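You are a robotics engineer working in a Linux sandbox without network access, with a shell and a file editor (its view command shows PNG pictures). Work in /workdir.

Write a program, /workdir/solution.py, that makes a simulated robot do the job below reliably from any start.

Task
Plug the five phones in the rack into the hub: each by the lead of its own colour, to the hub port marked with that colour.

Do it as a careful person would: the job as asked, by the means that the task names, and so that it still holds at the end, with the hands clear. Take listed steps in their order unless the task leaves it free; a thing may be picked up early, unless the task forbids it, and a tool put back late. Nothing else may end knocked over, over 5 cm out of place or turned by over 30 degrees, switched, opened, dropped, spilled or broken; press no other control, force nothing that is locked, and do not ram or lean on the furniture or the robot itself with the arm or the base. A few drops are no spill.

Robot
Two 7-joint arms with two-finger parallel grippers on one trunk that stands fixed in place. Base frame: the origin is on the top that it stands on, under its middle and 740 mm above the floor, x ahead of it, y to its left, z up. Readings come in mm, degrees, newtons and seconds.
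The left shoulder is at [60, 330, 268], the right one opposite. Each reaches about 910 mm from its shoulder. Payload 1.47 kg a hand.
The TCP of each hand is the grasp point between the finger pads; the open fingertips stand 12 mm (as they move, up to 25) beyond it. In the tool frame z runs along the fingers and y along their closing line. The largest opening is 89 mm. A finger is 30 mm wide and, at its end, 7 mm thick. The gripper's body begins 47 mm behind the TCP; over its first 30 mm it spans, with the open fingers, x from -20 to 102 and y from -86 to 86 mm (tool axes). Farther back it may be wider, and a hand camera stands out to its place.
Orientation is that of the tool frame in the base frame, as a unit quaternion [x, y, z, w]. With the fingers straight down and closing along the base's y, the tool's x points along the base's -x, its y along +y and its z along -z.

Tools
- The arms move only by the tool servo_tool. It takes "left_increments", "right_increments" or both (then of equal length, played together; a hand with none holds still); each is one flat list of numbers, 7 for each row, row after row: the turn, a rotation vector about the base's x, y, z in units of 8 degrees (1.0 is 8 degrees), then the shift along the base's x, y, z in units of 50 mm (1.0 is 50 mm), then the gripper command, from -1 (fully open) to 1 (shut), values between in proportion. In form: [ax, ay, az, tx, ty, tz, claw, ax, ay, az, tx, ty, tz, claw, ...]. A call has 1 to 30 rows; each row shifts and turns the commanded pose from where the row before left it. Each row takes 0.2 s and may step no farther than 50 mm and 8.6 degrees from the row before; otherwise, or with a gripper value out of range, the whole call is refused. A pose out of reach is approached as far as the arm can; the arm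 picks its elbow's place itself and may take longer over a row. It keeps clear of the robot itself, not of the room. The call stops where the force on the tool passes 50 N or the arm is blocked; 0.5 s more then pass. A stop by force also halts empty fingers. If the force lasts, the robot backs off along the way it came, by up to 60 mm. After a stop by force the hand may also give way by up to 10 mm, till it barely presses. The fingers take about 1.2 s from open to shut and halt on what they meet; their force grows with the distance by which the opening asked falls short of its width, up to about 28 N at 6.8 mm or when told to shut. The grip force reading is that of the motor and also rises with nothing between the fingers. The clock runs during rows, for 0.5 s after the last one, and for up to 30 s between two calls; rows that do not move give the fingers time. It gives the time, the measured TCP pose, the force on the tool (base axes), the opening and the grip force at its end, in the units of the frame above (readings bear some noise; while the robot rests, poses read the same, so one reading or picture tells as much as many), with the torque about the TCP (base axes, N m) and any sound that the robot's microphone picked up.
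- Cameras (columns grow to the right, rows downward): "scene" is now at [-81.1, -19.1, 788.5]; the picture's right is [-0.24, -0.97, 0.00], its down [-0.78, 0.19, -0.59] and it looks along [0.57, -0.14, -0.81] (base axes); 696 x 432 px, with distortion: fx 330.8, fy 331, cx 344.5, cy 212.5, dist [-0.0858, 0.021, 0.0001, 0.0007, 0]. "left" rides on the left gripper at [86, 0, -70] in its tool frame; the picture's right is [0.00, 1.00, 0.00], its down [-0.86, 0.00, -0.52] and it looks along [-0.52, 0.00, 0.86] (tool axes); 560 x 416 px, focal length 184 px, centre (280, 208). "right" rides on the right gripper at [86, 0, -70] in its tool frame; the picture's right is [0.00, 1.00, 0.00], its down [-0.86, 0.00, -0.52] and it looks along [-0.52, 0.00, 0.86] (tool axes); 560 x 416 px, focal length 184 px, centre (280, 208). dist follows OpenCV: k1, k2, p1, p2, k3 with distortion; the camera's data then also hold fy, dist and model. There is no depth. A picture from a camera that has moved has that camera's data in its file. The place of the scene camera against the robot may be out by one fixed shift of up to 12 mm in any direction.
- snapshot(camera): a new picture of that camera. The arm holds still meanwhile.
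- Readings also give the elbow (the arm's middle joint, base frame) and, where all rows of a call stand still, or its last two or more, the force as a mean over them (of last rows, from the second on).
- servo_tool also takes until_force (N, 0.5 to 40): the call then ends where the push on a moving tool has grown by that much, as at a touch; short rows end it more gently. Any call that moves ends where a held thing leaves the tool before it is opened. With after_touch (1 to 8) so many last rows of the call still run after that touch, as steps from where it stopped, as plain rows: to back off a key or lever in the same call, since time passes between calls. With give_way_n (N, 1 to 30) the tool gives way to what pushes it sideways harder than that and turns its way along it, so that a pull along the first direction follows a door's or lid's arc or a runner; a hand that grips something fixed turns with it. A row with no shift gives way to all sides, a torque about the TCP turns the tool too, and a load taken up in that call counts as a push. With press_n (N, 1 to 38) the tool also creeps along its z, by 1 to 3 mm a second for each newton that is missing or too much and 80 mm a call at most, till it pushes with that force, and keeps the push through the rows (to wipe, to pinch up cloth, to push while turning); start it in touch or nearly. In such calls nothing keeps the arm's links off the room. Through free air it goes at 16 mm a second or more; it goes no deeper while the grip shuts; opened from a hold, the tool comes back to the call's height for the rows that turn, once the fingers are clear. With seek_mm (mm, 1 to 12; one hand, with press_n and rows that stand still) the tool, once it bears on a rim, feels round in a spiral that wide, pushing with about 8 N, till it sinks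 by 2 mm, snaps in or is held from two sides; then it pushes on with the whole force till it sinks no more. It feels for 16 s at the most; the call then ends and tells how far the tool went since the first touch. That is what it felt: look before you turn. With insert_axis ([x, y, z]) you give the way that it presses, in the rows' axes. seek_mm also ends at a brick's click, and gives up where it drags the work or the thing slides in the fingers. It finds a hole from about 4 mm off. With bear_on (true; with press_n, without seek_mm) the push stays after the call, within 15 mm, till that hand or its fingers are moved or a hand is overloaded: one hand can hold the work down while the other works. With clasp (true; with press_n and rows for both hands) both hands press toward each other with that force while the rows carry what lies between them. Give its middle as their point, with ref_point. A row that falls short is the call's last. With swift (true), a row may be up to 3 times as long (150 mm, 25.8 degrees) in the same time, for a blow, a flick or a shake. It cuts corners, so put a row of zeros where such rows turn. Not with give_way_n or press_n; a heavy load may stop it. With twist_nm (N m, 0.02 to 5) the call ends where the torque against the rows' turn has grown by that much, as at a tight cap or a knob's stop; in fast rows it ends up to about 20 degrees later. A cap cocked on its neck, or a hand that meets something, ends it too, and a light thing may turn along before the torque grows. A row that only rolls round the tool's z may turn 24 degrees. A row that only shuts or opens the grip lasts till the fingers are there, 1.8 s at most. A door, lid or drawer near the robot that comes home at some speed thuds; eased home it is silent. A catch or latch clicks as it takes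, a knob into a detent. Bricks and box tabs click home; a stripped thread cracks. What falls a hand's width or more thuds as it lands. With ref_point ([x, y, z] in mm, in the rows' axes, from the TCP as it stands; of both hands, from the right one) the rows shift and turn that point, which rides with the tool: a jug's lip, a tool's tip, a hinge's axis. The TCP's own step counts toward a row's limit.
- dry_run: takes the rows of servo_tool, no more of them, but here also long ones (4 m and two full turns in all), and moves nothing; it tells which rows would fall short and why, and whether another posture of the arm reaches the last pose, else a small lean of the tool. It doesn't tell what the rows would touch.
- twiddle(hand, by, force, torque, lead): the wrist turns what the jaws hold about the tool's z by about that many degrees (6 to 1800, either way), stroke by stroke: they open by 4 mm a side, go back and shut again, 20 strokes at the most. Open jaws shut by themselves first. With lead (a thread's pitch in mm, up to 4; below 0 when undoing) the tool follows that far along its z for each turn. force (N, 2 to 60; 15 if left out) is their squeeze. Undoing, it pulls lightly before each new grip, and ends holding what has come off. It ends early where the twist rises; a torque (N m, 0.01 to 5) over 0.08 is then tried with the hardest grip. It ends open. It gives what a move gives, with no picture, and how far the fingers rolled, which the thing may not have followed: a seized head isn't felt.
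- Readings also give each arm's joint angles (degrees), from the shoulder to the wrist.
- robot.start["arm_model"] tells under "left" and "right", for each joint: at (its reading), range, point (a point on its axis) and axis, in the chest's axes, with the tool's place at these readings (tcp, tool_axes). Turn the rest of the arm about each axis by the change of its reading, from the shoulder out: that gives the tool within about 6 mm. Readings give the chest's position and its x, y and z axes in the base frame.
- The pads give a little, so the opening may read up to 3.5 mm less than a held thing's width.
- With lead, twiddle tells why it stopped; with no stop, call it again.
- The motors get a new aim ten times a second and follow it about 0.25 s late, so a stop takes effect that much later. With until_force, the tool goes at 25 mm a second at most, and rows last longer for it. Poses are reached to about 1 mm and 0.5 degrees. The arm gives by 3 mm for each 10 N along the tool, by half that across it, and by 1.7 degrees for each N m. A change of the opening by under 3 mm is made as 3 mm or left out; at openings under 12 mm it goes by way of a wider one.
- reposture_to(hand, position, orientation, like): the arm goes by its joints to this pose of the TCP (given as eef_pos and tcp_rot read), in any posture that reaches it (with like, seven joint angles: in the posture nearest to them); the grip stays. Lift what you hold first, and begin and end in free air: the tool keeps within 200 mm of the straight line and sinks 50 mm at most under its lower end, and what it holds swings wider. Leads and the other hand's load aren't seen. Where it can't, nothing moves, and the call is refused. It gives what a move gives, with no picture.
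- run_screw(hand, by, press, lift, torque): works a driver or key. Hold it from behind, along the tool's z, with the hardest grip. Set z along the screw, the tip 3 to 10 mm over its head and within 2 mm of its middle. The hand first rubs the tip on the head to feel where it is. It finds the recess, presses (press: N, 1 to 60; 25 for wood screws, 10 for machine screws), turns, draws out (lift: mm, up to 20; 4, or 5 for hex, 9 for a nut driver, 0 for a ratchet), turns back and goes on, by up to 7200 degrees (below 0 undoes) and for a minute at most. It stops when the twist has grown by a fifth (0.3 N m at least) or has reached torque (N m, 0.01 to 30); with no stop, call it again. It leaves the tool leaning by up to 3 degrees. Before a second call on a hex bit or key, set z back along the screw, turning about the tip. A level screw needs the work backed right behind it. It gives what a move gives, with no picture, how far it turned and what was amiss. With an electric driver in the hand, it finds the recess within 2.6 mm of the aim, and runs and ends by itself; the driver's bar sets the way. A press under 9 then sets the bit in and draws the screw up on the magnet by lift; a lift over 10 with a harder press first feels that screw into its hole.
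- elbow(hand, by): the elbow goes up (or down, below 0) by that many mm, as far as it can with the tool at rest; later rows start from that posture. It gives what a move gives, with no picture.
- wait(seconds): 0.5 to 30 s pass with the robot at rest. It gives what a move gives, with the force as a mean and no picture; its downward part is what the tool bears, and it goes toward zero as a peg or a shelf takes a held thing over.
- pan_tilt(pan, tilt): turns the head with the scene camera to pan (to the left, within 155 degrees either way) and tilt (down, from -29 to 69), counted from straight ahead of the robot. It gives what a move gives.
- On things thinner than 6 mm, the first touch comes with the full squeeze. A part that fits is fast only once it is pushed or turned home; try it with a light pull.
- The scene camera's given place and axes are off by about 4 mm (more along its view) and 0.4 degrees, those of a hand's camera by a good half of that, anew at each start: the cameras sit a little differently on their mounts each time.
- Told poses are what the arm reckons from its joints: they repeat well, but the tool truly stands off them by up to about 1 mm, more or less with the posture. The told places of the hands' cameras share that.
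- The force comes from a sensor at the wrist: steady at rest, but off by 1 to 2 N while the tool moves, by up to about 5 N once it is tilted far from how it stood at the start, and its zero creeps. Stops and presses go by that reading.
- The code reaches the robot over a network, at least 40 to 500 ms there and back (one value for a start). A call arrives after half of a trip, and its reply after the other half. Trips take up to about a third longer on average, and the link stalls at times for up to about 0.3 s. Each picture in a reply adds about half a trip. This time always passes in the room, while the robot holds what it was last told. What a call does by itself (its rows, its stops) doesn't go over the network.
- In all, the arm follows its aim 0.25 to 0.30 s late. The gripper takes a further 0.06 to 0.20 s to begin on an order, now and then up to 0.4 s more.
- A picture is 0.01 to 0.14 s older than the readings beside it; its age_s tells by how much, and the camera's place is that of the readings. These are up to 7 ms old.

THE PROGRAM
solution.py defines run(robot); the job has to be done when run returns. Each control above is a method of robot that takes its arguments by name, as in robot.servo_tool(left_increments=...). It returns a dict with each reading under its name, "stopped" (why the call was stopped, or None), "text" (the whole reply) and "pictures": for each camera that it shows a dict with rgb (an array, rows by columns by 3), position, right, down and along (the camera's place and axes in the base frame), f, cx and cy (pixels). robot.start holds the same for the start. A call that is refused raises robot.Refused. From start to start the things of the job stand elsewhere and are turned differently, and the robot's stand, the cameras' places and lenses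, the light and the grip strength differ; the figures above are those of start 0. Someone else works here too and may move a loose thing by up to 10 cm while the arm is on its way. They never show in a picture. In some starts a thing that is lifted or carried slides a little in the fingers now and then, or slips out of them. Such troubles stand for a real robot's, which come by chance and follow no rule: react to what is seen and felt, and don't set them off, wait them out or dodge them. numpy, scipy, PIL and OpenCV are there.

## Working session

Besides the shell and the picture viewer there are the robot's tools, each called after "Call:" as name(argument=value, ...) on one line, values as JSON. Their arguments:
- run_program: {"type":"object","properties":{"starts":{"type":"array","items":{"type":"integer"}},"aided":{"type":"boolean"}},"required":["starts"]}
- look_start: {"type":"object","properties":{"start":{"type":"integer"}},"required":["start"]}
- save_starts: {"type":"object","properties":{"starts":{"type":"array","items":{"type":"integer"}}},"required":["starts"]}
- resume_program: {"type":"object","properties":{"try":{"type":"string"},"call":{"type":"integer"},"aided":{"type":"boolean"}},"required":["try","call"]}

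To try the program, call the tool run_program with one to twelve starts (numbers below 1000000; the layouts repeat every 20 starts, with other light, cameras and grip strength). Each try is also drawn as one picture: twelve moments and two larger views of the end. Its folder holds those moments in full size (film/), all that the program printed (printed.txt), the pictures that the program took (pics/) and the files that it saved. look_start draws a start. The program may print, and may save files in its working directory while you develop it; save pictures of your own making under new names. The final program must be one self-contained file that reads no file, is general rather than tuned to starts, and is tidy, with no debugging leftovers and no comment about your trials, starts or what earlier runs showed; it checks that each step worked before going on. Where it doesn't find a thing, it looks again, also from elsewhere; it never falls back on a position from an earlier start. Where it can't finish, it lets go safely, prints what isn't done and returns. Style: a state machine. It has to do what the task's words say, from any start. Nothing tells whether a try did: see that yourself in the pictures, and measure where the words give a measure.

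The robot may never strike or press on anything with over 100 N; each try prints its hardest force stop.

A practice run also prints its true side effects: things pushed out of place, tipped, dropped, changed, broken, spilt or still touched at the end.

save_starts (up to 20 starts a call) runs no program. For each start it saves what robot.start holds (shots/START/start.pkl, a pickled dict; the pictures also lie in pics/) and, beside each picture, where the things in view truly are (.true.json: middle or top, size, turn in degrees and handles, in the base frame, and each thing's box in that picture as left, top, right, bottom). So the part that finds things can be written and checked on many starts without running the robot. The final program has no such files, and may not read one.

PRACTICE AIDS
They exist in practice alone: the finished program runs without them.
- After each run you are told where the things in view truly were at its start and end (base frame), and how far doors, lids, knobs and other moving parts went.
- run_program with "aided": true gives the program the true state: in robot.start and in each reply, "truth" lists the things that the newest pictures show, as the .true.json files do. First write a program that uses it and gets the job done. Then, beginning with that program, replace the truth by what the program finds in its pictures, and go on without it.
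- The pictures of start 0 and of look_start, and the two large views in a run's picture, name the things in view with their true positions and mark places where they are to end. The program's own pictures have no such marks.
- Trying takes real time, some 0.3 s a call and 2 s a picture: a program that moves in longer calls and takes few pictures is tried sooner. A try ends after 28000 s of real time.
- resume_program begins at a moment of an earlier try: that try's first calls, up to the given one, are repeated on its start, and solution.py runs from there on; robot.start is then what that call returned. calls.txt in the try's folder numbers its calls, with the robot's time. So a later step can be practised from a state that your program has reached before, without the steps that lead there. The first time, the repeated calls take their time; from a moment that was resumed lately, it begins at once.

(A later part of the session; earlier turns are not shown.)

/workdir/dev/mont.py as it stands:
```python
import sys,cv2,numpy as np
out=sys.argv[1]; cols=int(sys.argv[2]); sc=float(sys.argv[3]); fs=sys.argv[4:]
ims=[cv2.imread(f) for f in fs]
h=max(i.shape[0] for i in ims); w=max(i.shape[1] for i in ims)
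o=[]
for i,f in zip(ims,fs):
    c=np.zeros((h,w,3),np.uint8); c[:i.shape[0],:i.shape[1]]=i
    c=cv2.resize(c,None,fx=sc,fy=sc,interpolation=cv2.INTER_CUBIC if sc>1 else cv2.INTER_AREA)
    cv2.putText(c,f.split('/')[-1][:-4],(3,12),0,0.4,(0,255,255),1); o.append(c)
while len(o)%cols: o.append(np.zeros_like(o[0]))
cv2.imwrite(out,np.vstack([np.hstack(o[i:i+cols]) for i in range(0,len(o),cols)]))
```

View /workdir/tmp/a.png

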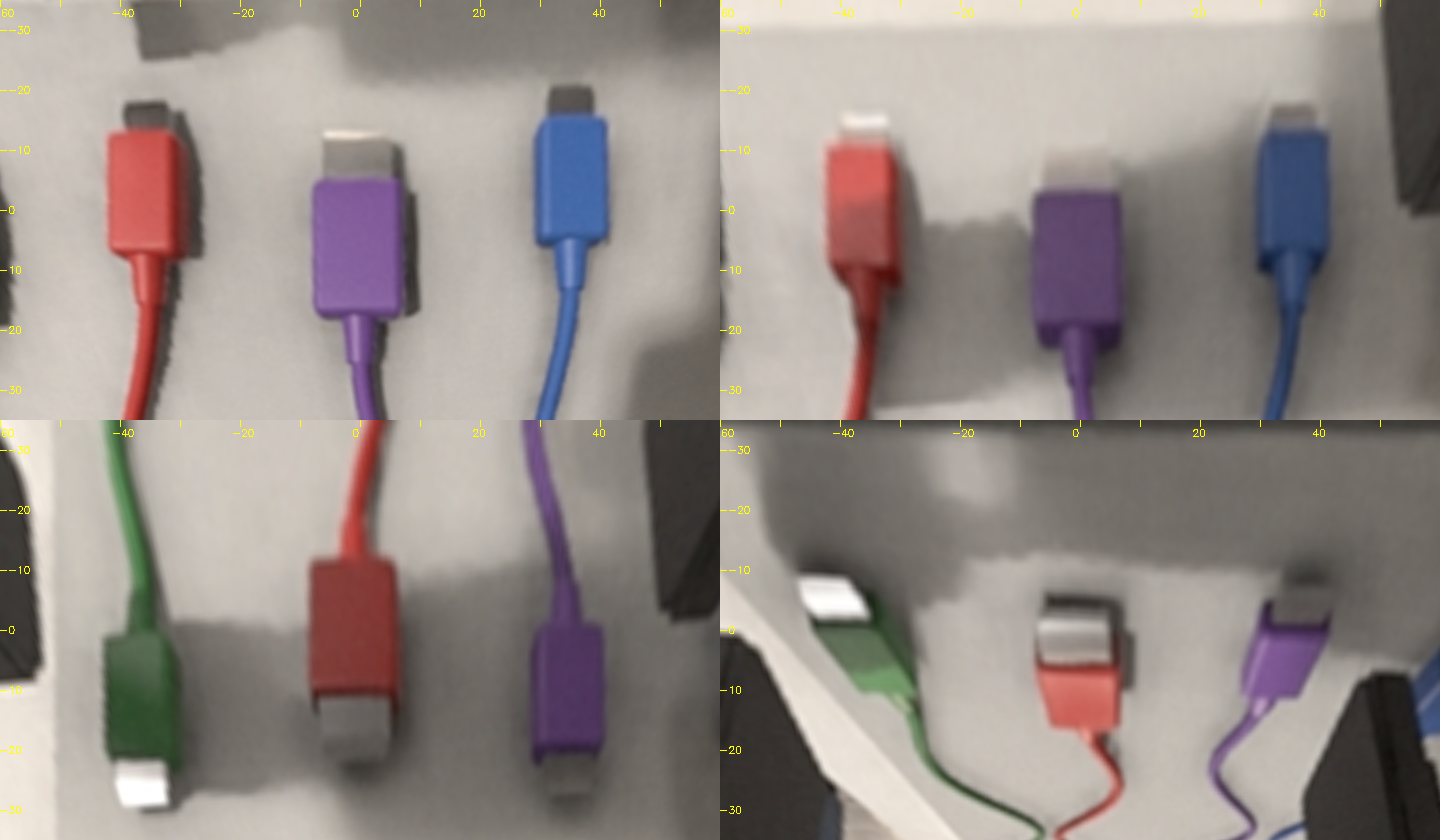

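```bash
cd /workdir && cat > dev/base.py <<'EOF'
import numpy as np, cv2, pickle
from scipy.spatial.transform import Rotation as Rot
np.set_printoptions(precision=1, suppress=True)
def down(yaw, pitch=0.0, roll=0.0):
    """tool x along heading yaw (deg), fingers down; pitch>0 swings fingers toward -tool x"""
    R = Rot.from_euler('z', yaw, degrees=True).as_matrix() @ np.diag([1., -1., -1.])
    return R @ Rot.from_euler('y', -pitch, degrees=True).as_matrix() @ Rot.from_euler('x', roll, degrees=True).as_matrix()
def claw(mm): return float(np.clip(1-2*mm/88.8, -1, 1))
class Rig:
    def __init__(s, robot):
        s.r = robot; s.last = robot.start; s.grip = {h: (1. if robot.start[h+'_gripper_force']>10 else claw(robot.start[h+'_opening'])) for h in ('left','right')}
        s.cmd = {h: (s.pos(h), s.rot(h)) for h in ('left', 'right')}
    def pos(s, h): return np.array(s.last[h+'_eef_pos'], float)
    def rot(s, h): return Rot.from_quat(s.last[h+'_tcp_rot']).as_matrix()
    def keep(s, rep):
        s.last = rep
        return rep
    def sync(s, h): s.cmd[h] = (s.pos(h), s.rot(h))
    def rows(s, h, p, R=None, grip=None, step=45., astep=8., via=None):
        p0, R0 = s.cmd[h]
        R = R0 if R is None else R
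        if grip is not None: s.grip[h] = grip
        rv = Rot.from_matrix(R @ R0.T).as_rotvec(degrees=True)
        if via is not None and rv[2]*via < 0:
            a = np.linalg.norm(rv); rv = rv/a*(a-360)
        d = np.array(p, float)-p0
        n = max(1, int(np.ceil(max(np.linalg.norm(d)/step, np.linalg.norm(rv)/astep))))
        s.cmd[h] = (np.array(p, float), R)
        return [list(rv/n/8)+list(d/n/50)+[s.grip[h]]]*n
    def play(s, h, rows, **kw):
        for i in range(0, len(rows), 30):
            s.keep(s.r.servo_tool(**{h+'_increments': [float(v) for r in rows[i:i+30] for v in r]}, **kw))
            if s.last['stopped']: print('STOP', s.last['stopped']); s.sync(h); break
        return s.last
    def show(s, h, tag=''):
        rep = s.last
        e = Rot.from_matrix(s.cmd[h][1] @ s.rot(h).T).as_rotvec(degrees=True)
        print(f"t={rep['t']:.1f} {tag} {h[0]}", s.pos(h), 'e', s.cmd[h][0]-s.pos(h), e, 'F', rep[h+'_force'], 'o', rep[h+'_opening'], rep[h+'_gripper_force'], *[f'{k}={rep[k]}' for k in rep if not k.startswith(('left', 'right', 'chest', 'head')) and k not in ('t', 'text', 'stopped', 'truth', 'pictures', 'arm_model')])
    def move(s, h, p, R=None, grip=None, step=45., astep=8., via=None, tag='', **kw):
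        rep = s.play(h, s.rows(h, p, R, grip, step, astep, via), **kw)
        s.show(h, tag)
        return rep
    def still(s, h, n=1, grip=None, tag='', **kw):
        if grip is not None: s.grip[h] = grip
        rep = s.play(h, [[0]*6+[s.grip[h]]]*n, **kw); s.show(h, tag); return rep
    def snap(s, cam):
        rep = s.r.snapshot(camera=cam)
        s.truth = {t['name']: t for t in rep.get('truth', [])}
        return rep['pictures'][cam]
    def tell(s, *names):
        print('   truth', [(n, s.truth[n]['centre'], s.truth[n].get('yaw'), s.truth[n].get('tilt')) for n in s.truth if any(k in n for k in names) and 'lead' not in n])
EOF
cat > dev/e3.py <<'EOF'
def run(robot):
    g = Rig(robot)
    T = {t['name']: t for t in robot.start['truth']}
    hub = np.array(T['flashing hub']['centre']); yaw = T['flashing hub']['yaw']-90
    H = lambda a, b, z: np.array([hub[0], hub[1], 0]) + Rot.from_euler('z', yaw, degrees=True).apply([a, b, z])
    g.move('left', H(200, 170, 200), down(yaw+60), via=1)
    h = 'right'
    p = np.array(T['yellow flat plug']['centre'])
    g.move(h, [500, -220, 100], down(0), via=1)
    for o in (30, 16, 0):
        g.still(h, grip=claw(o))
        g.move(h, [500, -220, 32])
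        g.move(h, [500, -220, 15], step=2, until_force=3, tag=f'touch{o}')
        g.move(h, [500, -220, 50])
    g.move(h, p+[10.5, 0, 60], grip=claw(32))
    g.move(h, p*[1, 1, 0]+[10.5, 0, 31], step=15); g.snap(h)
    g.still(h, grip=1, tag='shut'); g.snap(h); g.tell('yellow')
    g.move(h, p+[10.5, 0, 130], step=25); g.snap(h); g.tell('yellow')
    g.move(h, H(150, -104, 140), down(yaw), step=25); g.snap(h); g.tell('yellow'); g.snap('left')
    g.move(h, H(35+27+15, -104, 87.5+22), down(yaw), step=15); g.snap(h); g.tell('yellow'); g.snap('left')
    g.move(h, H(35+10, -104, 87.5+22), step=1.5, until_force=4, tag='touch'); g.snap(h); g.tell('yellow')
    ax = Rot.from_euler('z', yaw, degrees=True).apply([-1, 0, 0])
    rep = g.still(h, 5, press_n=20, seek_mm=4, insert_axis=list(ax), tag='seek'); print(rep['text']); g.sync(h)
    g.snap(h); g.tell('yellow'); g.snap('left')
    g.still(h, grip=claw(28))
    g.move(h, g.pos(h)+[0, 0, 60], step=15); g.snap(h); g.tell('yellow'); g.snap('left'); g.snap('scene')
EOF
cat dev/base.py dev/e3.py > solution.py
```

```text
(no output)
```

Call:
run_program(starts=[3], aided=true)

```text
start 3: the program ran to its end; ended at 63 s after 37 calls; force stops 0; side effects: none; picture: runs/005_start3/film.png
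truly, at the start (base frame, mm): green lead middle [502.0, -433.0, 7.0]; green flat plug middle [359.0, -434.0, 9.0], turned 90.0 degrees; green small plug middle [643.0, -432.0, 9.0], turned -90.0 degrees; red lead middle [490.0, -395.0, 7.0]; red flat plug middle [633.0, -394.0, 9.0], turned -90.0 degrees; red small plug middle [349.0, -396.0, 9.0], turned 90.0 degrees; purple lead middle [501.0, -357.0, 7.0]; purple flat plug middle [357.0, -358.0, 9.0], turned 90.0 degrees; purple small plug middle [642.0, -356.0, 9.0], turned -90.0 degrees; blue lead middle [488.0, -319.0, 7.0]; blue flat plug middle [631.0, -318.0, 9.0], turned -90.0 degrees; blue small plug middle [346.0, -320.0, 9.0], turned 90.0 degrees; yellow lead middle [498.0, -281.0, 7.0]; yellow flat plug middle [354.0, -282.0, 9.0], turned 90.0 degrees; yellow small plug middle [639.0, -280.0, 9.0], turned -90.0 degrees; flashing hub middle [386.0, 57.0, 86.0], turned 88.0 degrees
truly, at the end (base frame, mm): green lead middle [502.0, -433.0, 7.0]; green flat plug middle [359.0, -434.0, 9.0], turned 90.0 degrees; green small plug middle [643.0, -432.0, 9.0], turned -90.0 degrees; red lead middle [490.0, -395.0, 7.0]; red flat plug middle [633.0, -394.0, 9.0], turned -90.0 degrees; red small plug middle [349.0, -396.0, 9.0], turned 90.0 degrees; purple lead middle [501.0, -357.0, 7.0]; purple flat plug middle [357.0, -358.0, 9.0], turned 90.0 degrees; purple small plug middle [642.0, -356.0, 9.0], turned -90.0 degrees; blue lead middle [488.0, -319.0, 7.0]; blue flat plug middle [631.0, -318.0, 9.0], turned -90.0 degrees; blue small plug middle [346.0, -320.0, 9.0], turned 90.0 degrees; yellow lead middle [537.0, -113.0, 45.0]; yellow flat plug middle [430.0, -49.0, 89.0], turned 86.0 degrees;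 yellow small plug middle [606.0, -224.0, 4.0], turned -155.0 degrees; cased phone middle [423.0, -32.0, 49.0], turned 88.0 degrees
ow flat plug', [449.0, -49.0, 88.0], 88.0, 90), ('yellow small plug', [611.0, -234.0, 4.0], -162.0, 86)]
STOP stopped in row 14 (right hand): the force on the tool changed by as much as was asked; the commanded pose now lies on the row's line, as far along as the tool got
t=47.0 touch r [442.5 -48.9 109.5] e [0. 0. 0.] [0. 0. 0.] F [-0.8, 0.8, 0.2] o 16.0 27.6 stopped in row 14 (right hand)=the force on the tool changed by as much as was asked; the commanded pose now lies on the row's line, as far along as the tool got
   truth [('yellow flat plug', [432.0, -49.0, 88.0], 88.0, 90), ('yellow small plug', [607.0, -227.0, 4.0], -155.0, 85)]
STOP stopped in row 5 (right hand): it sank and bears again, or is held from two sides; the commanded pose is now the measured one
t=57.8 seek r [436.3 -49.1 112.9] e [0. 0. 0.] [0. 0. 0.] F [1.0, 1.7, -0.8] o 16.0 27.8 the right tool went since the first touch=[-5.3, -0.1, 3.0] stopped in row 5 (right hand)=it sank and bears again, or is held from two sides; the commanded pose is now the measured one
t: 57.8
left_eef_pos: [591.2, 220.6, 199.4]
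left_tcp_rot: [0.874, 0.486, 0.0, 0.003]
left_force: [-0.2, 0.0, 0.3]
left_mean force: [0.11, -0.2, 0.34]
left_moment: [0.01, -0.04, 0.0]
left_opening: 88.8
left_gripper_force: 0.2
left_joint angles: [26.2, 15.5, -16.4, 102.9, 5.2, 62.1, 66.1]
left_elbow: [180.1, 286.8, 537.1]
right_eef_pos: [436.3, -49.1, 112.9]
right_tcp_rot: [0.997, -0.031, 0.078, -0.001]
right_force: [1.0, 1.7, -0.8]
right_mean force: [10.0, 0.37, 0.12]
right_moment: [-0.12, 0.06, -0.02]
right_opening: 16.0
right_gripper_force: 27.8
right_joint angles: [-5.3, 7.8, 43.9, 132.7, -18.9, 36.2, 56.3]
right_elbow: [140.0, -301.0, 553.1]
right joints allow a turn about the tool's z of: [120.0, -260.0]
the right tool went since the first touch: [-5.3, -0.1, 3.0]
chest position: [0.2, -0.1, 267.8]
chest axes: [[1.0, 0.0, 0.0], [0.0, 1.0, 0.0], [0.0, 0.0, 1.0]]
head pan, tilt: [-19.8, 52.2]
stopped in row 5 (right hand): it sank and bears again, or is held from two sides; the commanded pose is now the measured one
   truth [('yellow flat plug', [429.0, -49.0, 90.0], 86.0, 81), ('yellow small plug', [606.0, -225.0, 5.0], -154.0, 82)]
t=59.7  r [436.3 -49.2 112.8] e [0.  0.1 0.1] [0. 0. 0.] F [0.0, 0.3, 0.1] o 28.0 0.1
t=61.3  r [435.8 -49.4 172.8] e [0.5 0.2 0. ] [0. 0. 0.] F [0.4, 0.3, -0.5] o 28.0 0.1
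   truth [('yellow flat plug', [430.0, -49.0, 89.0], 86.0, 86), ('yellow small plug', [606.0, -224.0, 4.0], -155.0, 86)]
```

```bash
cd /workdir && head -32 runs/005_start3/printed.txt | cut -c1-170 | grep -v STOP; python3 dev/mont.py tmp/a.png 4 0.8 $(ls runs/005_start3/pics/*right.png | tail -8) $(ls runs/005_start3/pics/*left.png | tail -4)
```

```text
t=6.7  l [591.4 220.9 199.4] e [ 0.4 -1.   0.6] [ 0.5  0.1 -0.3] F [-0.2, -0.1, 0.2] o 88.8 0.0
t=12.1  r [ 500.8 -219.7  100.7] e [-0.8 -0.3 -0.7] [ 0.   0.1 -0.3] F [0.1, 0.4, 0.4] o 88.8 0.1
t=13.9  r [ 500.6 -220.2  100.7] e [-0.6  0.2 -0.7] [-0.1  0.2 -0.1] F [0.0, 0.4, 0.0] o 30.0 0.0
t=15.3  r [ 501.  -220.    33.2] e [-1.   0.  -1.2] [-0.1 -0.1 -0.1] F [0.2, 0.1, 0.4] o 30.0 0.0
t=17.1 touch30 r [ 501.6 -220.2   27. ] e [0. 0. 0.] [0. 0. 0.] F [-0.4, 0.1, 0.8] o 30.0 0.2 stopped in row 5 (right hand)=the force on the tool changed by as much as wa
t=18.1  r [ 499.1 -220.1   49.7] e [0.9 0.1 0.3] [0. 0. 0.] F [-0.2, -0.1, 0.2] o 30.0 0.0
t=19.5  r [ 499.2 -220.2   50. ] e [0.8 0.2 0. ] [0. 0. 0.] F [-0.1, 0.2, -0.1] o 16.0 0.0
t=20.5  r [ 500.2 -219.8   31.7] e [-0.2 -0.2  0.3] [0. 0. 0.] F [-0.3, 0.3, 0.1] o 16.0 0.1
t=22.4 touch16 r [ 499.9 -220.    25.2] e [0. 0. 0.] [0. 0. 0.] F [-0.3, 0.4, 0.4] o 16.0 0.1 stopped in row 6 (right hand)=the force on the tool changed by as much as wa
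t=23.6  r [ 499.3 -220.3   50.1] e [ 0.7  0.3 -0.1] [-0.   0.1  0. ] F [0.2, 0.1, 0.1] o 16.0 0.0
t=24.9  r [ 499.2 -220.2   49.9] e [0.8 0.2 0.1] [0. 0. 0.] F [0.1, 0.3, -0.1] o 0.0 21.9
t=25.9  r [ 500.  -220.2   31.7] e [0.  0.2 0.3] [0. 0. 0.] F [0.0, 0.4, -0.2] o 0.0 22.0
t=27.9 touch0 r [ 499.6 -219.8   24.4] e [0. 0. 0.] [0. 0. 0.] F [-0.4, 0.1, 0.2] o 0.0 21.5 stopped in row 6 (right hand)=the force on the tool changed by as much as was
t=28.9  r [ 499.6 -220.4   50. ] e [0.4 0.4 0. ] [-0.   0.1  0. ] F [-0.1, 0.4, -0.3] o 0.0 21.4
t=30.6  r [ 364.3 -283.    68.8] e [0.2 1.  0.2] [-0.   0.1  0. ] F [-0.2, 0.4, -0.3] o 32.0 0.0
t=32.0  r [ 364.7 -282.    30.3] e [-0.2  0.   0.7] [0. 0. 0.] F [-0.1, 0.1, 0.0] o 32.0 0.0
t=34.0 shut r [ 364.8 -282.1   30.7] e [-0.3  0.1  0.3] [-0.   0.1  0. ] F [-0.3, -0.1, 0.2] o 16.0 27.6
   truth [('yellow flat plug', [354.0, -282.0, 9.0], 90.0, 90), ('yellow small plug', [639.0, -280.0, 9.0], -90.0, 90)]
t=36.4  r [ 364.5 -282.9  139.5] e [ 0.   0.9 -0.5] [0. 0. 0.] F [0.1, 0.2, -0.3] o 16.0 27.7
   truth [('yellow flat plug', [354.0, -283.0, 118.0], 90.0, 90), ('yellow small plug', [618.0, -281.0, 11.0], -90.0, 74)]
t=39.9  r [532.2 -52.4 139.5] e [0.1 0.2 0.5] [0.1 0.5 0.1] F [-0.1, 0.1, -0.3] o 16.0 27.9
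   truth [('yellow flat plug', [522.0, -52.0, 118.0], 88.0, 90), ('yellow small plug', [618.0, -259.0, 11.0], -178.0, 76)]
t=42.7  r [459.1 -49.3 109.7] e [ 0.2 -0.3 -0.2] [0.  0.5 0.1] F [0.0, 0.4, -0.2] o 16.0 28.2
   truth [('yellow flat plug', [449.0, -49.0, 88.0], 88.0, 90), ('yellow small plug', [611.0, -234.0, 4.0], -162.0, 86)]
t=47.0 touch r [442.5 -48.9 109.5] e [0. 0. 0.] [0. 0. 0.] F [-0.8, 0.8, 0.2] o 16.0 27.6 stopped in row 14 (right hand)=the force on the tool changed by as much as was a
   truth [('yellow flat plug', [432.0, -49.0, 88.0], 88.0, 90), ('yellow small plug', [607.0, -227.0, 4.0], -155.0, 85)]
t=57.8 seek r [436.3 -49.1 112.9] e [0. 0. 0.] [0. 0. 0.] F [1.0, 1.7, -0.8] o 16.0 27.8 the right tool went since the first touch=[-5.3, -0.1, 3.0] stopped in row 5 (rig
```

View /workdir/tmp/a.png

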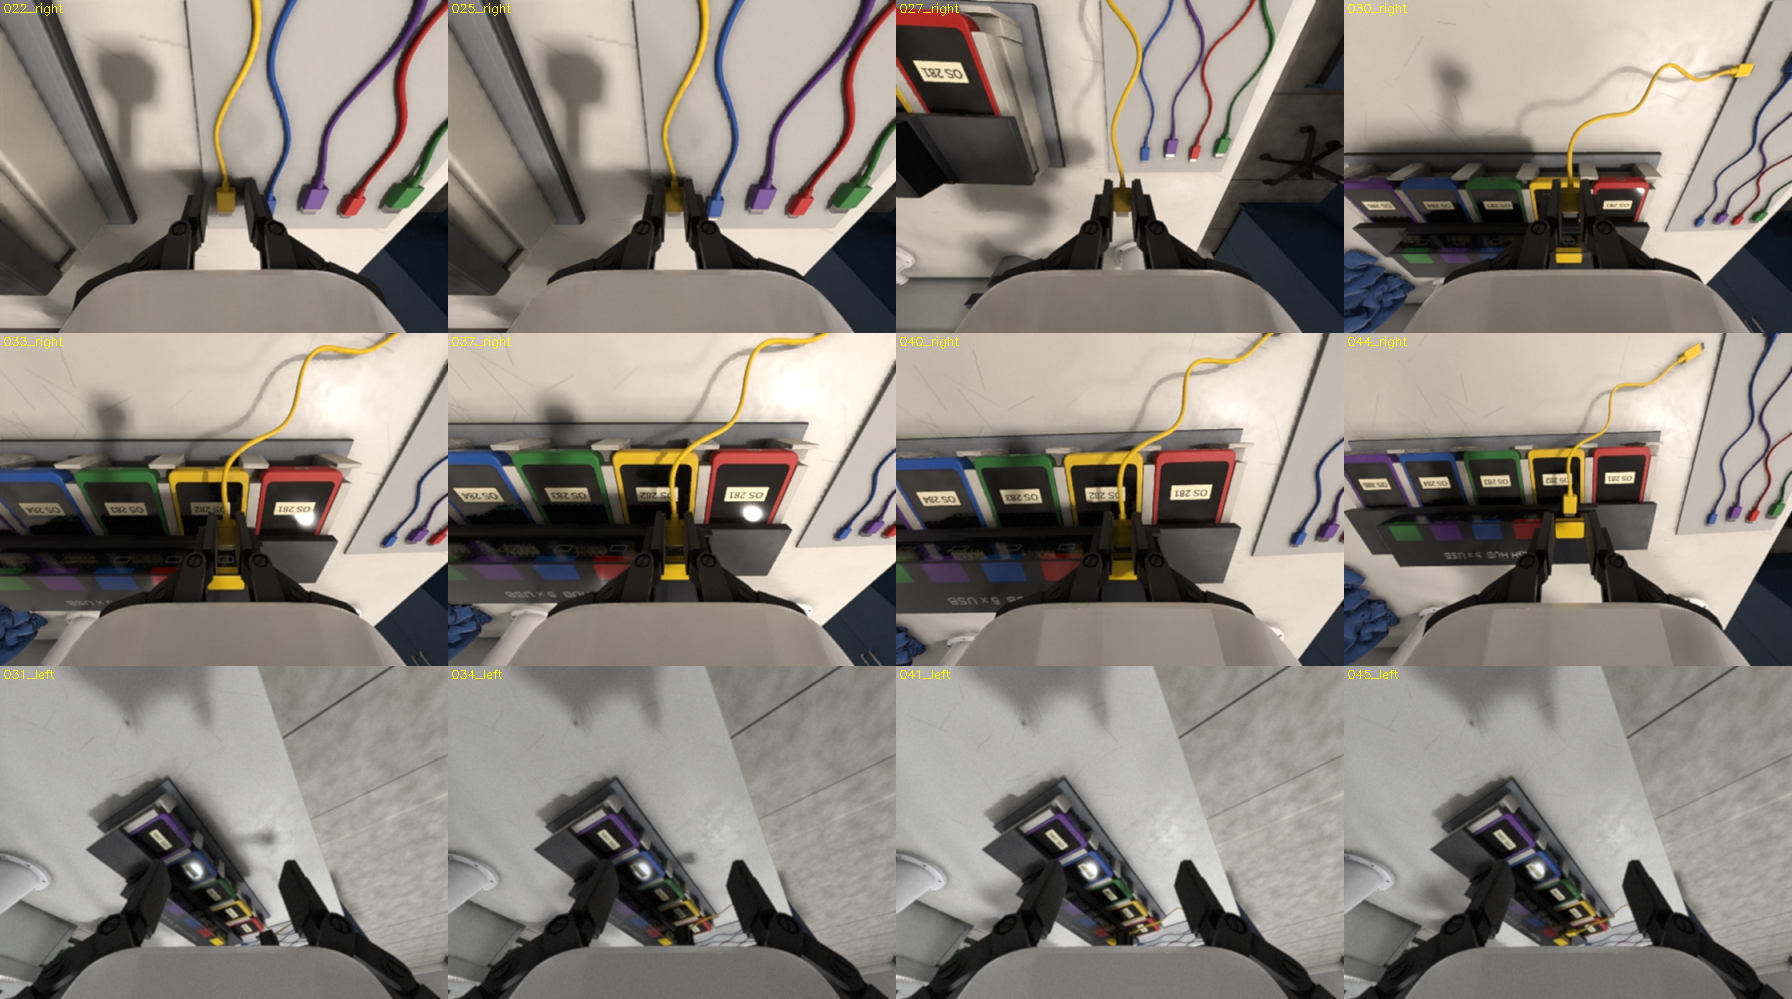

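```bash
cd /workdir && sed -n 1,60p runs/005_start3/calls.txt | cut -c1-110 | sed -n 18,32p; cat > dev/e4.py <<'EOF'
def run(robot):
    g = Rig(robot)
    hub = np.array([386, 57, 0.]); yaw = -2
    Q = Rot.from_euler('z', yaw, degrees=True)
    H = lambda a, b, z: hub + Q.apply([a, b, z])
    h = 'right'
    def rep(tag):
        l = g.last
        print(tag, 'tcp', Q.inv().apply(g.pos(h)-hub), 'cmd', Q.inv().apply(g.cmd[h][0]-hub), 'F', Q.inv().apply(l[h+'_force']), 'M', np.array(l[h+'_moment'])*10, 'rot', Rot.from_matrix(g.rot(h) @ down(yaw).T).as_rotvec(degrees=True), l['stopped'], [k+str(l[k]) for k in l if 'sound' in k or 'hear' in k])
    g.show = lambda *a: None
    z = 87.5+21.5
    g.move(h, H(70, -80, z), down(yaw), step=10); rep('pre')
    for a in np.arange(64, 58.9, -1.):
        g.move(h, H(a, -80, z)); rep('face')
    g.move(h, H(70, -80, z), step=10)
    g.move(h, H(70, -104, z), step=10)
    for a in np.arange(64, 40, -1.):
        g.move(h, H(a, -104, z)); rep('port')
        if Q.inv().apply(g.last[h+'_force'])[0] > 32: break
    print(g.last['text'][-300:])
    g.snap(h); g.tell('yellow')
    g.move(h, H(a+4, -104, z)); rep('back')
    g.still(h, grip=claw(28))
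    g.move(h, g.pos(h)+[0, 0, 40], step=15); g.snap(h); g.tell('yellow')
EOF
cat dev/base.py dev/e4.py > solution.py
```

```text
18 34.0 s servo_tool
19 34.3 s snapshot
20 36.4 s servo_tool
21 36.6 s snapshot
22 39.9 s servo_tool
23 40.2 s snapshot
24 40.6 s snapshot
25 42.7 s servo_tool
26 43.0 s snapshot
27 43.4 s snapshot
28 47.0 s servo_tool
29 47.3 s snapshot
30 57.8 s servo_tool
31 58.0 s snapshot
32 58.4 s snapshot
```

Call:
resume_program(try="runs/005_start3", call=25, aided=true)

```text
start 3: the program ran to its end; ended at 82 s after 38 calls; force stops 0; side effects: none; picture: runs/006_start3/film.png
truly, at the start (base frame, mm): green lead middle [502.0, -433.0, 7.0]; green flat plug middle [359.0, -434.0, 9.0], turned 90.0 degrees; green small plug middle [643.0, -432.0, 9.0], turned -90.0 degrees; red lead middle [490.0, -395.0, 7.0]; red flat plug middle [633.0, -394.0, 9.0], turned -90.0 degrees; red small plug middle [349.0, -396.0, 9.0], turned 90.0 degrees; purple lead middle [501.0, -357.0, 7.0]; purple flat plug middle [357.0, -358.0, 9.0], turned 90.0 degrees; purple small plug middle [642.0, -356.0, 9.0], turned -90.0 degrees; blue lead middle [488.0, -319.0, 7.0]; blue flat plug middle [631.0, -318.0, 9.0], turned -90.0 degrees; blue small plug middle [346.0, -320.0, 9.0], turned 90.0 degrees; yellow lead middle [498.0, -281.0, 7.0]; yellow flat plug middle [354.0, -282.0, 9.0], turned 90.0 degrees; yellow small plug middle [639.0, -280.0, 9.0], turned -90.0 degrees; flashing hub middle [386.0, 57.0, 86.0], turned 88.0 degrees
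truly, at the end (base frame, mm): green lead middle [502.0, -433.0, 7.0]; green flat plug middle [359.0, -434.0, 9.0], turned 90.0 degrees; green small plug middle [643.0, -432.0, 9.0], turned -90.0 degrees; red lead middle [490.0, -395.0, 7.0]; red flat plug middle [633.0, -394.0, 9.0], turned -90.0 degrees; red small plug middle [349.0, -396.0, 9.0], turned 90.0 degrees; purple lead middle [501.0, -357.0, 7.0]; purple flat plug middle [357.0, -358.0, 9.0], turned 90.0 degrees; purple small plug middle [642.0, -356.0, 9.0], turned -90.0 degrees; blue lead middle [488.0, -319.0, 7.0]; blue flat plug middle [631.0, -318.0, 9.0], turned -90.0 degrees; blue small plug middle [346.0, -320.0, 9.0], turned 90.0 degrees; yellow lead middle [536.0, -101.0, 40.0]; yellow flat plug middle [424.0, -49.0, 88.0], turned 88.0 degrees; yellow small plug middle [604.0, -210.0, 4.0], turned -161.0 degrees; cased phone middle [423.0, -32.0, 49.0], turned 88.0 degrees
4  110.1] cmd [  55. -104.  109.] F [11.4  3.8 -3. ] M [ 0.1 -3.  -0.5] rot [-0.  -0.6 -0.4] None []
port tcp [  58.9 -104.   110. ] cmd [  54. -104.  109.] F [11.7  6.  -5.8] M [ 0.6 -3.9 -0.9] rot [ 0.2 -0.7 -0.4] None []
port tcp [  58.9 -104.   109.8] cmd [  53. -104.  109.] F [12.   5.7 -4.9] M [ 0.4 -4.  -1. ] rot [ 0.2 -0.8 -0.5] None []
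port tcp [  58.8 -104.1  109.9] cmd [  52. -104.  109.] F [13.5  5.4 -5. ] M [ 0.4 -4.2 -0.8] rot [ 0.2 -0.9 -0.5] None []
port tcp [  57.6 -104.2  109.8] cmd [  51. -104.  109.] F [13.3  5.6 -5.3] M [ 0.4 -4.5 -1.1] rot [ 0.2 -0.9 -0.5] None []
port tcp [  57.4 -104.2  110.2] cmd [  50. -104.  109.] F [15.1  5.5 -5.1] M [ 0.1 -4.5 -1.1] rot [ 0.1 -1.  -0.6] None []
port tcp [  57.  -104.1  111.3] cmd [  49. -104.  109.] F [15.5  7.3 -4.9] M [ 0.6 -4.5 -1.5] rot [ 0.2 -1.1 -0.6] None []
port tcp [  56.2 -104.2  111.2] cmd [  48. -104.  109.] F [16.3  6.9 -4.5] M [ 0.8 -4.7 -1.4] rot [ 0.2 -1.1 -0.6] None []
port tcp [  56.1 -104.3  111.5] cmd [  47. -104.  109.] F [17.5  6.9 -4.4] M [ 1.  -4.7 -1.4] rot [ 0.2 -1.3 -0.7] None []
port tcp [  55.8 -104.2  112.1] cmd [  46. -104.  109.] F [18.8  6.3 -3.5] M [ 1.1 -4.9 -1.4] rot [ 0.2 -1.3 -0.6] None []
port tcp [  52.2 -104.1  110.3] cmd [  45. -104.  109.] F [14.7  6.1 -5. ] M [ 0.6 -4.5 -0.9] rot [ 0.2 -0.9 -0.5] None ['heardsnap']
port tcp [  51.9 -104.3  111.1] cmd [  44. -104.  109.] F [15.7  7.7 -4.9] M [ 0.6 -4.6 -0.9] rot [ 0.2 -1.  -0.5] None []
port tcp [  51.7 -104.3  111.6] cmd [  43. -104.  109.] F [17.2  6.9 -4.8] M [ 0.6 -5.2 -0.4] rot [ 0.3 -1.3 -0.5] None []
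port tcp [  51.8 -104.2  112.1] cmd [  42. -104.  109.] F [18.7  6.8 -5.4] M [ 0.5 -6.   0. ] rot [ 0.2 -1.4 -0.5] None []
port tcp [  51.6 -104.2  112.5] cmd [  41. -104.  109.] F [20.6  7.6 -5.2] M [ 0.4 -6.3  0.3] rot [ 0.3 -1.6 -0.5] None []
ight_joint angles: [-9.5, 11.7, 47.5, 128.1, -13.6, 43.2, 49.7]
right_elbow: [159.1, -307.1, 548.1]
right joints allow a turn about the tool's z of: [130.0, -260.0]
chest position: [0.2, -0.1, 267.8]
chest axes: [[1.0, 0.0, -0.0001], [0.0, 1.0, 0.0], [0.0001, 0.0, 1.0]]
head pan, tilt: [-19.8, 52.2]
   truth [('yellow flat plug', [424.0, -49.0, 91.0], 87.0, 88), ('yellow small plug', [604.0, -210.0, 4.0], -161.0, 90)]
back tcp [  52.1 -104.2  110.7] cmd [  45. -104.  109.] F [14.7  6.  -4.1] M [ 0.5 -3.4 -0.2] rot [ 0.2 -0.8 -0.4] None []
   truth [('yellow flat plug', [424.0, -49.0, 88.0], 88.0, 89), ('yellow small plug', [604.0, -210.0, 4.0], -161.0, 90)]
```

```bash
cd /workdir && ls runs | tail -2; head -30 $(ls -d runs/* | tail -1)/printed.txt | cut -c1-170
```

```text
005_start3
006_start3
pre tcp [ 70.5 -80.2 109.1] cmd [ 70. -80. 109.] F [-0.2  0.5 -0.5] M [-0.8 -0.3  0. ] rot [-0.3  0.3 -0.1] None []
face tcp [ 64.6 -80.9 109.2] cmd [ 64. -80. 109.] F [ 0.   0.  -0.1] M [ 0.   0.  -0.1] rot [-0.3  0.3 -0.1] None []
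face tcp [ 63.  -80.3 109. ] cmd [ 63. -80. 109.] F [-0.   0.3 -0.1] M [-0.5  0.   0. ] rot [-0.3  0.3 -0.1] None []
face tcp [ 62.4 -81.  108.8] cmd [ 62. -80. 109.] F [ 0.9  0.5 -0.2] M [-0.5 -0.2  0. ] rot [-0.3  0.2 -0.1] None []
face tcp [ 62.4 -81.  108.9] cmd [ 61. -80. 109.] F [ 2.6  0.1 -0.4] M [-0.7 -0.7  0.1] rot [-0.2  0.1 -0.1] None []
face tcp [ 62.3 -81.  108.9] cmd [ 60. -80. 109.] F [ 4.2  0.  -1. ] M [-0.6 -1.1  0.3] rot [-0.2  0.  -0.1] None []
face tcp [ 62.2 -81.  109.1] cmd [ 59. -80. 109.] F [ 5.7  0.1 -1.5] M [-0.9 -1.7  0.4] rot [-0.3 -0.1 -0.2] None []
port tcp [  64.2 -105.   109.6] cmd [  64. -104.  109.] F [-0.3  0.6 -0.4] M [-0.9 -0.4  0. ] rot [-0.2  0.2 -0.1] None []
port tcp [  63.5 -104.8  109.7] cmd [  63. -104.  109.] F [-0.   0.2 -0.3] M [-0.3  0.2  0. ] rot [-0.2  0.3 -0.1] None []
port tcp [  62.6 -104.4  109.7] cmd [  62. -104.  109.] F [-0.1  0.4 -0.3] M [-0.5  0.1  0. ] rot [-0.2  0.2 -0.1] None []
port tcp [  61.9 -105.   109.5] cmd [  61. -104.  109.] F [ 2.   0.9 -0.6] M [ 0.1 -0.4 -0.2] rot [-0.3  0.1 -0.1] None []
port tcp [  61.5 -105.   109.6] cmd [  60. -104.  109.] F [ 5.1  2.6 -1.4] M [-0.1 -1.7 -0.3] rot [-0.2 -0.1 -0.2] None []
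port tcp [  61.5 -105.   109.6] cmd [  59. -104.  109.] F [ 5.8  2.6 -2. ] M [ 0.1 -1.8 -0.4] rot [-0.2 -0.1 -0.2] None []
port tcp [  61.4 -104.7  109.9] cmd [  58. -104.  109.] F [ 7.6  2.7 -2.4] M [ 0.1 -2.1 -0.3] rot [-0.1 -0.2 -0.3] None []
port tcp [  61.1 -104.4  110. ] cmd [  57. -104.  109.] F [ 9.   2.8 -3.4] M [ 0.3 -2.8 -0.4] rot [-0.1 -0.5 -0.3] None []
port tcp [  61.  -104.4  110.1] cmd [  56. -104.  109.] F [10.4  4.5 -4.4] M [ 0.3 -3.3 -0.7] rot [-0.  -0.5 -0.4] None []
port tcp [  60.9 -104.4  110.1] cmd [  55. -104.  109.] F [11.4  3.8 -3. ] M [ 0.1 -3.  -0.5] rot [-0.  -0.6 -0.4] None []
port tcp [  58.9 -104.   110. ] cmd [  54. -104.  109.] F [11.7  6.  -5.8] M [ 0.6 -3.9 -0.9] rot [ 0.2 -0.7 -0.4] None []
port tcp [  58.9 -104.   109.8] cmd [  53. -104.  109.] F [12.   5.7 -4.9] M [ 0.4 -4.  -1. ] rot [ 0.2 -0.8 -0.5] None []
port tcp [  58.8 -104.1  109.9] cmd [  52. -104.  109.] F [13.5  5.4 -5. ] M [ 0.4 -4.2 -0.8] rot [ 0.2 -0.9 -0.5] None []
port tcp [  57.6 -104.2  109.8] cmd [  51. -104.  109.] F [13.3  5.6 -5.3] M [ 0.4 -4.5 -1.1] rot [ 0.2 -0.9 -0.5] None []
port tcp [  57.4 -104.2  110.2] cmd [  50. -104.  109.] F [15.1  5.5 -5.1] M [ 0.1 -4.5 -1.1] rot [ 0.1 -1.  -0.6] None []
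port tcp [  57.  -104.1  111.3] cmd [  49. -104.  109.] F [15.5  7.3 -4.9] M [ 0.6 -4.5 -1.5] rot [ 0.2 -1.1 -0.6] None []
port tcp [  56.2 -104.2  111.2] cmd [  48. -104.  109.] F [16.3  6.9 -4.5] M [ 0.8 -4.7 -1.4] rot [ 0.2 -1.1 -0.6] None []
port tcp [  56.1 -104.3  111.5] cmd [  47. -104.  109.] F [17.5  6.9 -4.4] M [ 1.  -4.7 -1.4] rot [ 0.2 -1.3 -0.7] None []
port tcp [  55.8 -104.2  112.1] cmd [  46. -104.  109.] F [18.8  6.3 -3.5] M [ 1.1 -4.9 -1.4] rot [ 0.2 -1.3 -0.6] None []
port tcp [  52.2 -104.1  110.3] cmd [  45. -104.  109.] F [14.7  6.1 -5. ] M [ 0.6 -4.5 -0.9] rot [ 0.2 -0.9 -0.5] None ['heardsnap']
port tcp [  51.9 -104.3  111.1] cmd [  44. -104.  109.] F [15.7  7.7 -4.9] M [ 0.6 -4.6 -0.9] rot [ 0.2 -1.  -0.5] None []
port tcp [  51.7 -104.3  111.6] cmd [  43. -104.  109.] F [17.2  6.9 -4.8] M [ 0.6 -5.2 -0.4] rot [ 0.3 -1.3 -0.5] None []
port tcp [  51.8 -104.2  112.1] cmd [  42. -104.  109.] F [18.7  6.8 -5.4] M [ 0.5 -6.   0. ] rot [ 0.2 -1.4 -0.5] None []
```

```bash
cd /workdir && cat > dev/e5.py <<'EOF'
def run(robot):
    g = Rig(robot)
    hub = np.array([386, 57, 0.]); yaw = -2
    Q = Rot.from_euler('z', yaw, degrees=True)
    H = lambda a, b, z: hub + Q.apply([a, b, z])
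    h = 'right'
    loc = lambda: Q.inv().apply(g.pos(h)-hub)
    F = lambda: Q.inv().apply(g.last[h+'_force'])
    show = g.show; g.show = lambda *a: None
    def probe(a0, b, z, push=5.5):
        g.move(h, H(a0+4, b, z), down(yaw), step=3)
        for k in range(2):
            e = np.array([a0+4, b, z])-loc()
            if np.abs(e[1:]).max() < .25: break
            g.move(h, g.cmd[h][0]+Q.apply(e*[0, 1, 1]))
        p0 = loc(); c0 = g.cmd[h][0].copy()
        g.move(h, c0+Q.apply([-4-push, 0, 0]), step=1.5)
        print('  at', p0[1:], '->', loc()-[a0, 0, 0], 'F', F(), g.last.get('heard', ''))
        g.move(h, c0, step=3)
    for db in (-3, -2, -1, 0, 1, 2, 3): probe(62.4, -104+db, 109.6)
    for dz in (-3, -2, -1, 1, 2, 3): probe(62.4, -104, 109.6+dz)
    g.move(h, H(66, -104, 109.6), step=3)
    ax = Q.apply([-1, 0, 0])
    g.show = show
    g.still(h, 15, press_n=22, insert_axis=list(ax), tag='press'); print(loc(), F(), Rot.from_matrix(g.rot(h) @ down(yaw).T).as_rotvec(degrees=True)); g.sync(h)
    g.still(h, grip=claw(28))
    g.move(h, g.pos(h)+[0, 0, 60], step=15); g.snap(h); g.tell('yellow')
    t = g.truth['yellow small plug']; hd = t['yaw']-90; p = np.array(t['centre'])
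    u = np.array([np.cos(np.radians(hd)), np.sin(np.radians(hd)), 0])
    hd = (hd+180) % 360-180
    g.move(h, p+10*u+[0, 0, 150], down(hd), grip=claw(30)); g.snap(h)
    g.move(h, p*[1, 1, 0]+10*u+[0, 0, 26], step=15); g.snap(h)
    g.still(h, grip=1, tag='shut'); g.snap(h); g.tell('yellow')
    g.move(h, p+10*u+[0, 0, 70], step=15); g.snap(h); g.tell('yellow')
    g.move(h, H(200, -130, 71), down(yaw), step=15, astep=6); g.snap(h); g.tell('yellow'); g.snap('scene')
    g.move(h, H(150, -88, 71), down(yaw), step=15); g.snap(h); g.tell('yellow'); g.snap('scene')
    g.show = lambda *a: None
    probe(140, -78, 71)
    for db in (-3, -2, -1, 0, 1, 2, 3): probe(140, -88+db, 71)
    for dz in (-3, -2, -1, 1, 2, 3): probe(140, -88, 71+dz)
    g.snap(h); g.tell('yellow')
EOF
cat dev/base.py dev/e5.py > solution.py; cat > dev/last.sh <<'EOF'
#!/bin/bash
ls -d /workdir/runs/* | tail -1
EOF
chmod +x dev/last.sh
```

```text
(no output)
```

Call:
resume_program(try="runs/005_start3", call=25, aided=true)

```text
start 3: the program ran to its end; ended at 258 s after 153 calls; force stops 0; side effects: fr lead yellow c is still touched; picture: runs/007_start3/film.png
truly, at the start (base frame, mm): green lead middle [502.0, -433.0, 7.0]; green flat plug middle [359.0, -434.0, 9.0], turned 90.0 degrees; green small plug middle [643.0, -432.0, 9.0], turned -90.0 degrees; red lead middle [490.0, -395.0, 7.0]; red flat plug middle [633.0, -394.0, 9.0], turned -90.0 degrees; red small plug middle [349.0, -396.0, 9.0], turned 90.0 degrees; purple lead middle [501.0, -357.0, 7.0]; purple flat plug middle [357.0, -358.0, 9.0], turned 90.0 degrees; purple small plug middle [642.0, -356.0, 9.0], turned -90.0 degrees; blue lead middle [488.0, -319.0, 7.0]; blue flat plug middle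 [631.0, -318.0, 9.0], turned -90.0 degrees; blue small plug middle [346.0, -320.0, 9.0], turned 90.0 degrees; yellow lead middle [498.0, -281.0, 7.0]; yellow flat plug middle [354.0, -282.0, 9.0], turned 90.0 degrees; yellow small plug middle [639.0, -280.0, 9.0], turned -90.0 degrees; flashing hub middle [386.0, 57.0, 86.0], turned 88.0 degrees
truly, at the end (base frame, mm): green lead middle [502.0, -433.0, 7.0]; green flat plug middle [359.0, -434.0, 9.0], turned 90.0 degrees; green small plug middle [643.0, -432.0, 9.0], turned -90.0 degrees; red lead middle [490.0, -395.0, 7.0]; red flat plug middle [633.0, -394.0, 9.0], turned -90.0 degrees; red small plug middle [349.0, -396.0, 9.0], turned 90.0 degrees; purple lead middle [501.0, -357.0, 7.0]; purple flat plug middle [357.0, -358.0, 9.0], turned 90.0 degrees; purple small plug middle [642.0, -356.0, 9.0], turned -90.0 degrees; blue lead middle [488.0, -319.0, 7.0]; blue flat plug middle [631.0, -318.0, 9.0], turned -90.0 degrees; blue small plug middle [346.0, -320.0, 9.0], turned 90.0 degrees; yellow lead middle [541.0, -8.0, 48.0]; yellow flat plug middle [437.0, -28.0, 61.0], turned 123.0 degrees; yellow small plug middle [499.0, -37.0, 50.0], turned 88.0 degrees; cased phone middle [415.0, -33.0, 50.0], turned 87.0 degrees
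0.3  1.5  0.9] F [21.6, 0.8, -2.2] o 16.0 27.4
[  60.4 -111.2  114.3] [21.6  1.6 -2.2] [ 0.3 -1.5 -0.9]
t=137.5  r [442.4 -56.  114.1] e [ 0.1 -0.2  0.2] [ 0.   0.1 -0.1] F [0.0, 0.3, -0.4] o 28.0 0.1
t=139.1  r [429.8 -53.9 169.4] e [12.6 -2.1  4.7] [ 0.4 -1.6 -0.6] F [0.1, 0.0, -0.4] o 28.0 0.1
   truth [('yellow flat plug', [435.0, -52.0, 76.0], 78.0, 103), ('yellow small plug', [608.0, -227.0, 4.0], -162.0, 90)]
t=143.1  r [ 592.9 -215.   149.7] e [12.  -2.5  4.3] [ 1.4  1.1 -1.1] F [-0.2, -0.4, -0.1] o 30.8 0.0
t=146.1  r [ 594.2 -214.7   25.3] e [10.7 -2.8  0.7] [ 1.4  1.1 -0.8] F [-0.1, 0.3, 6.5] o 31.2 0.6
t=148.1 shut r [ 591.6 -215.3   25.6] e [13.3 -2.2  0.4] [ 1.5  0.6 -1. ] F [-4.8, -1.6, 9.2] o 12.4 27.8
   truth [('yellow flat plug', [440.0, -38.0, 61.0], 70.0, 89), ('yellow small plug', [598.0, -234.0, 4.0], -161.0, 90)]
t=150.1  r [ 592.3 -215.2   69.7] e [12.6 -2.3  4.3] [ 1.5  0.9 -0.8] F [0.0, 0.2, -0.3] o 12.4 27.9
   truth [('yellow flat plug', [439.0, -36.0, 60.0], 73.0, 89), ('yellow small plug', [599.0, -234.0, 48.0], -161.0, 90)]
t=155.0  r [569.8 -78.4  65.7] e [11.5 -1.5  5.3] [ 0.4 -2.  -0.7] F [0.7, 0.3, 0.0] o 12.4 28.2
   truth [('yellow flat plug', [443.0, -33.0, 60.0], 105.0, 90), ('yellow small plug', [549.0, -78.0, 44.0], 89.0, 90)]
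t=157.6  r [532.  -41.7  68.8] e [0.8 5.5 2.2] [ 0.7 -0.5 -0.3] F [15.9, -4.6, -1.7] o 12.4 27.9
   truth [('yellow flat plug', [444.0, -29.0, 60.0], 122.0, 90), ('yellow small plug', [512.0, -42.0, 47.0], 89.0, 89)]
  at [-81.7  68.9] -> [  5.6 -80.5  71.1] F [ 33.  -17.7  -4.9] 
  at [-88.5  70.9] -> [ -7.2 -91.8  72.4] F [19.   9.6 -2.8] 
  at [-89.5  70.5] -> [ -6.8 -91.1  71.1] F [16.2 -0.5 -1.2] 
  at [-89.2  70.3] -> [ -7.1 -90.2  71. ] F [16.5 -3.1 -0.2] 
  at [-89.3  70.3] -> [ -7.  -90.4  71.1] F [17.1 -3.3 -0.7] 
  at [-89.   70.1] -> [ -6.6 -89.2  70.8] F [16.4 -5.  -0.6] 
  at [-88.5  70. ] -> [ -6.7 -89.   70.9] F [16.3 -8.   0.5] 
  at [-88.3  69.9] -> [ -6.5 -88.6  70.7] F [ 15.7 -11.7   1.8] 
  at [-88.9  68.6] -> [ -6.5 -89.4  68.7] F [16.5 -1.8  6.9] 
  at [-88.9  68.1] -> [ -7.1 -90.2  69.9] F [20.7  1.7 -3.7] 
  at [-89.1  68.6] -> [ -7.1 -90.1  70.1] F [21.7  1.5 -7. ] 
  at [-89.5  69.6] -> [ -8.5 -90.6  73.2] F [20.6  2.3 -8.9] 
  at [-89.2  71.4] -> [ -8.4 -90.4  73.3] F [19.7  1.6 -5.5] 
  at [-89.3  72.5] -> [ -8.7 -90.3  73.9] F [22.3  4.  -9.2] 
   truth [('yellow flat plug', [437.0, -28.0, 61.0], 123.0, 89), ('yellow small plug', [499.0, -37.0, 50.0], 88.0, 88)]
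```

```bash
cd /workdir && R=$(dev/last.sh); head -22 $R/printed.txt | cut -c1-200; python3 dev/mont.py tmp/a.png 4 0.8 $(ls $R/pics/*right.png | tail -8); python3 dev/mont.py tmp/b.png 2 1 $(ls $R/pics/*scene.png | tail -2)
```

```text
  at [-106.3  109.1] -> [  -0.6 -107.4  110.3] F [ 9.2  1.5 -1.8] 
  at [-106.3  110.3] -> [  -0.8 -107.3  111.2] F [ 9.2  1.6 -2.4] 
  at [-105.   109.2] -> [  -0.7 -106.2  110.5] F [ 9.8  1.4 -2.3] 
  at [-104.4  109.6] -> [  -3.  -104.   109.8] F [ 8.1  2.3 -3.4] 
  at [-102.7  109.2] -> [  -3.2 -103.6  109.8] F [ 7.7  1.5 -2.7] 
  at [-102.1  109. ] -> [  -3.1 -103.2  109.6] F [ 7.9  1.5 -3.2] 
  at [-101.3  109.6] -> [  -0.9 -101.9  111.2] F [10.6  1.  -3. ] 
  at [-103.5  107.2] -> [  -3.2 -103.9  108.9] F [7.1 0.8 1.1] 
  at [-104.3  107.9] -> [  -3.1 -103.9  109.2] F [ 8.8  3.8 -2.4] 
  at [-103.9  108.7] -> [  -3.2 -104.2  109.5] F [ 9.9  3.5 -5. ] 
  at [-103.6  110.7] -> [  -1.7 -104.9  111.6] F [12.3  3.4 -5.5] 
  at [-103.4  112. ] -> [  -1.3 -105.   113.3] F [13.7  2.5 -3.7] 
  at [-104.1  112.7] -> [  -1.  -104.8  114.3] F [13.3  2.7 -3.5] 
t=135.6 press r [442.5 -56.2 114.3] e [ 5.8  7.  -4.7] [-0.3  1.5  0.9] F [21.6, 0.8, -2.2] o 16.0 27.4
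[  60.4 -111.2  114.3] [21.6  1.6 -2.2] [ 0.3 -1.5 -0.9]
t=137.5  r [442.4 -56.  114.1] e [ 0.1 -0.2  0.2] [ 0.   0.1 -0.1] F [0.0, 0.3, -0.4] o 28.0 0.1
t=139.1  r [429.8 -53.9 169.4] e [12.6 -2.1  4.7] [ 0.4 -1.6 -0.6] F [0.1, 0.0, -0.4] o 28.0 0.1
   truth [('yellow flat plug', [435.0, -52.0, 76.0], 78.0, 103), ('yellow small plug', [608.0, -227.0, 4.0], -162.0, 90)]
t=143.1  r [ 592.9 -215.   149.7] e [12.  -2.5  4.3] [ 1.4  1.1 -1.1] F [-0.2, -0.4, -0.1] o 30.8 0.0
t=146.1  r [ 594.2 -214.7   25.3] e [10.7 -2.8  0.7] [ 1.4  1.1 -0.8] F [-0.1, 0.3, 6.5] o 31.2 0.6
t=148.1 shut r [ 591.6 -215.3   25.6] e [13.3 -2.2  0.4] [ 1.5  0.6 -1. ] F [-4.8, -1.6, 9.2] o 12.4 27.8
   truth [('yellow flat plug', [440.0, -38.0, 61.0], 70.0, 89), ('yellow small plug', [598.0, -234.0, 4.0], -161.0, 90)]
```

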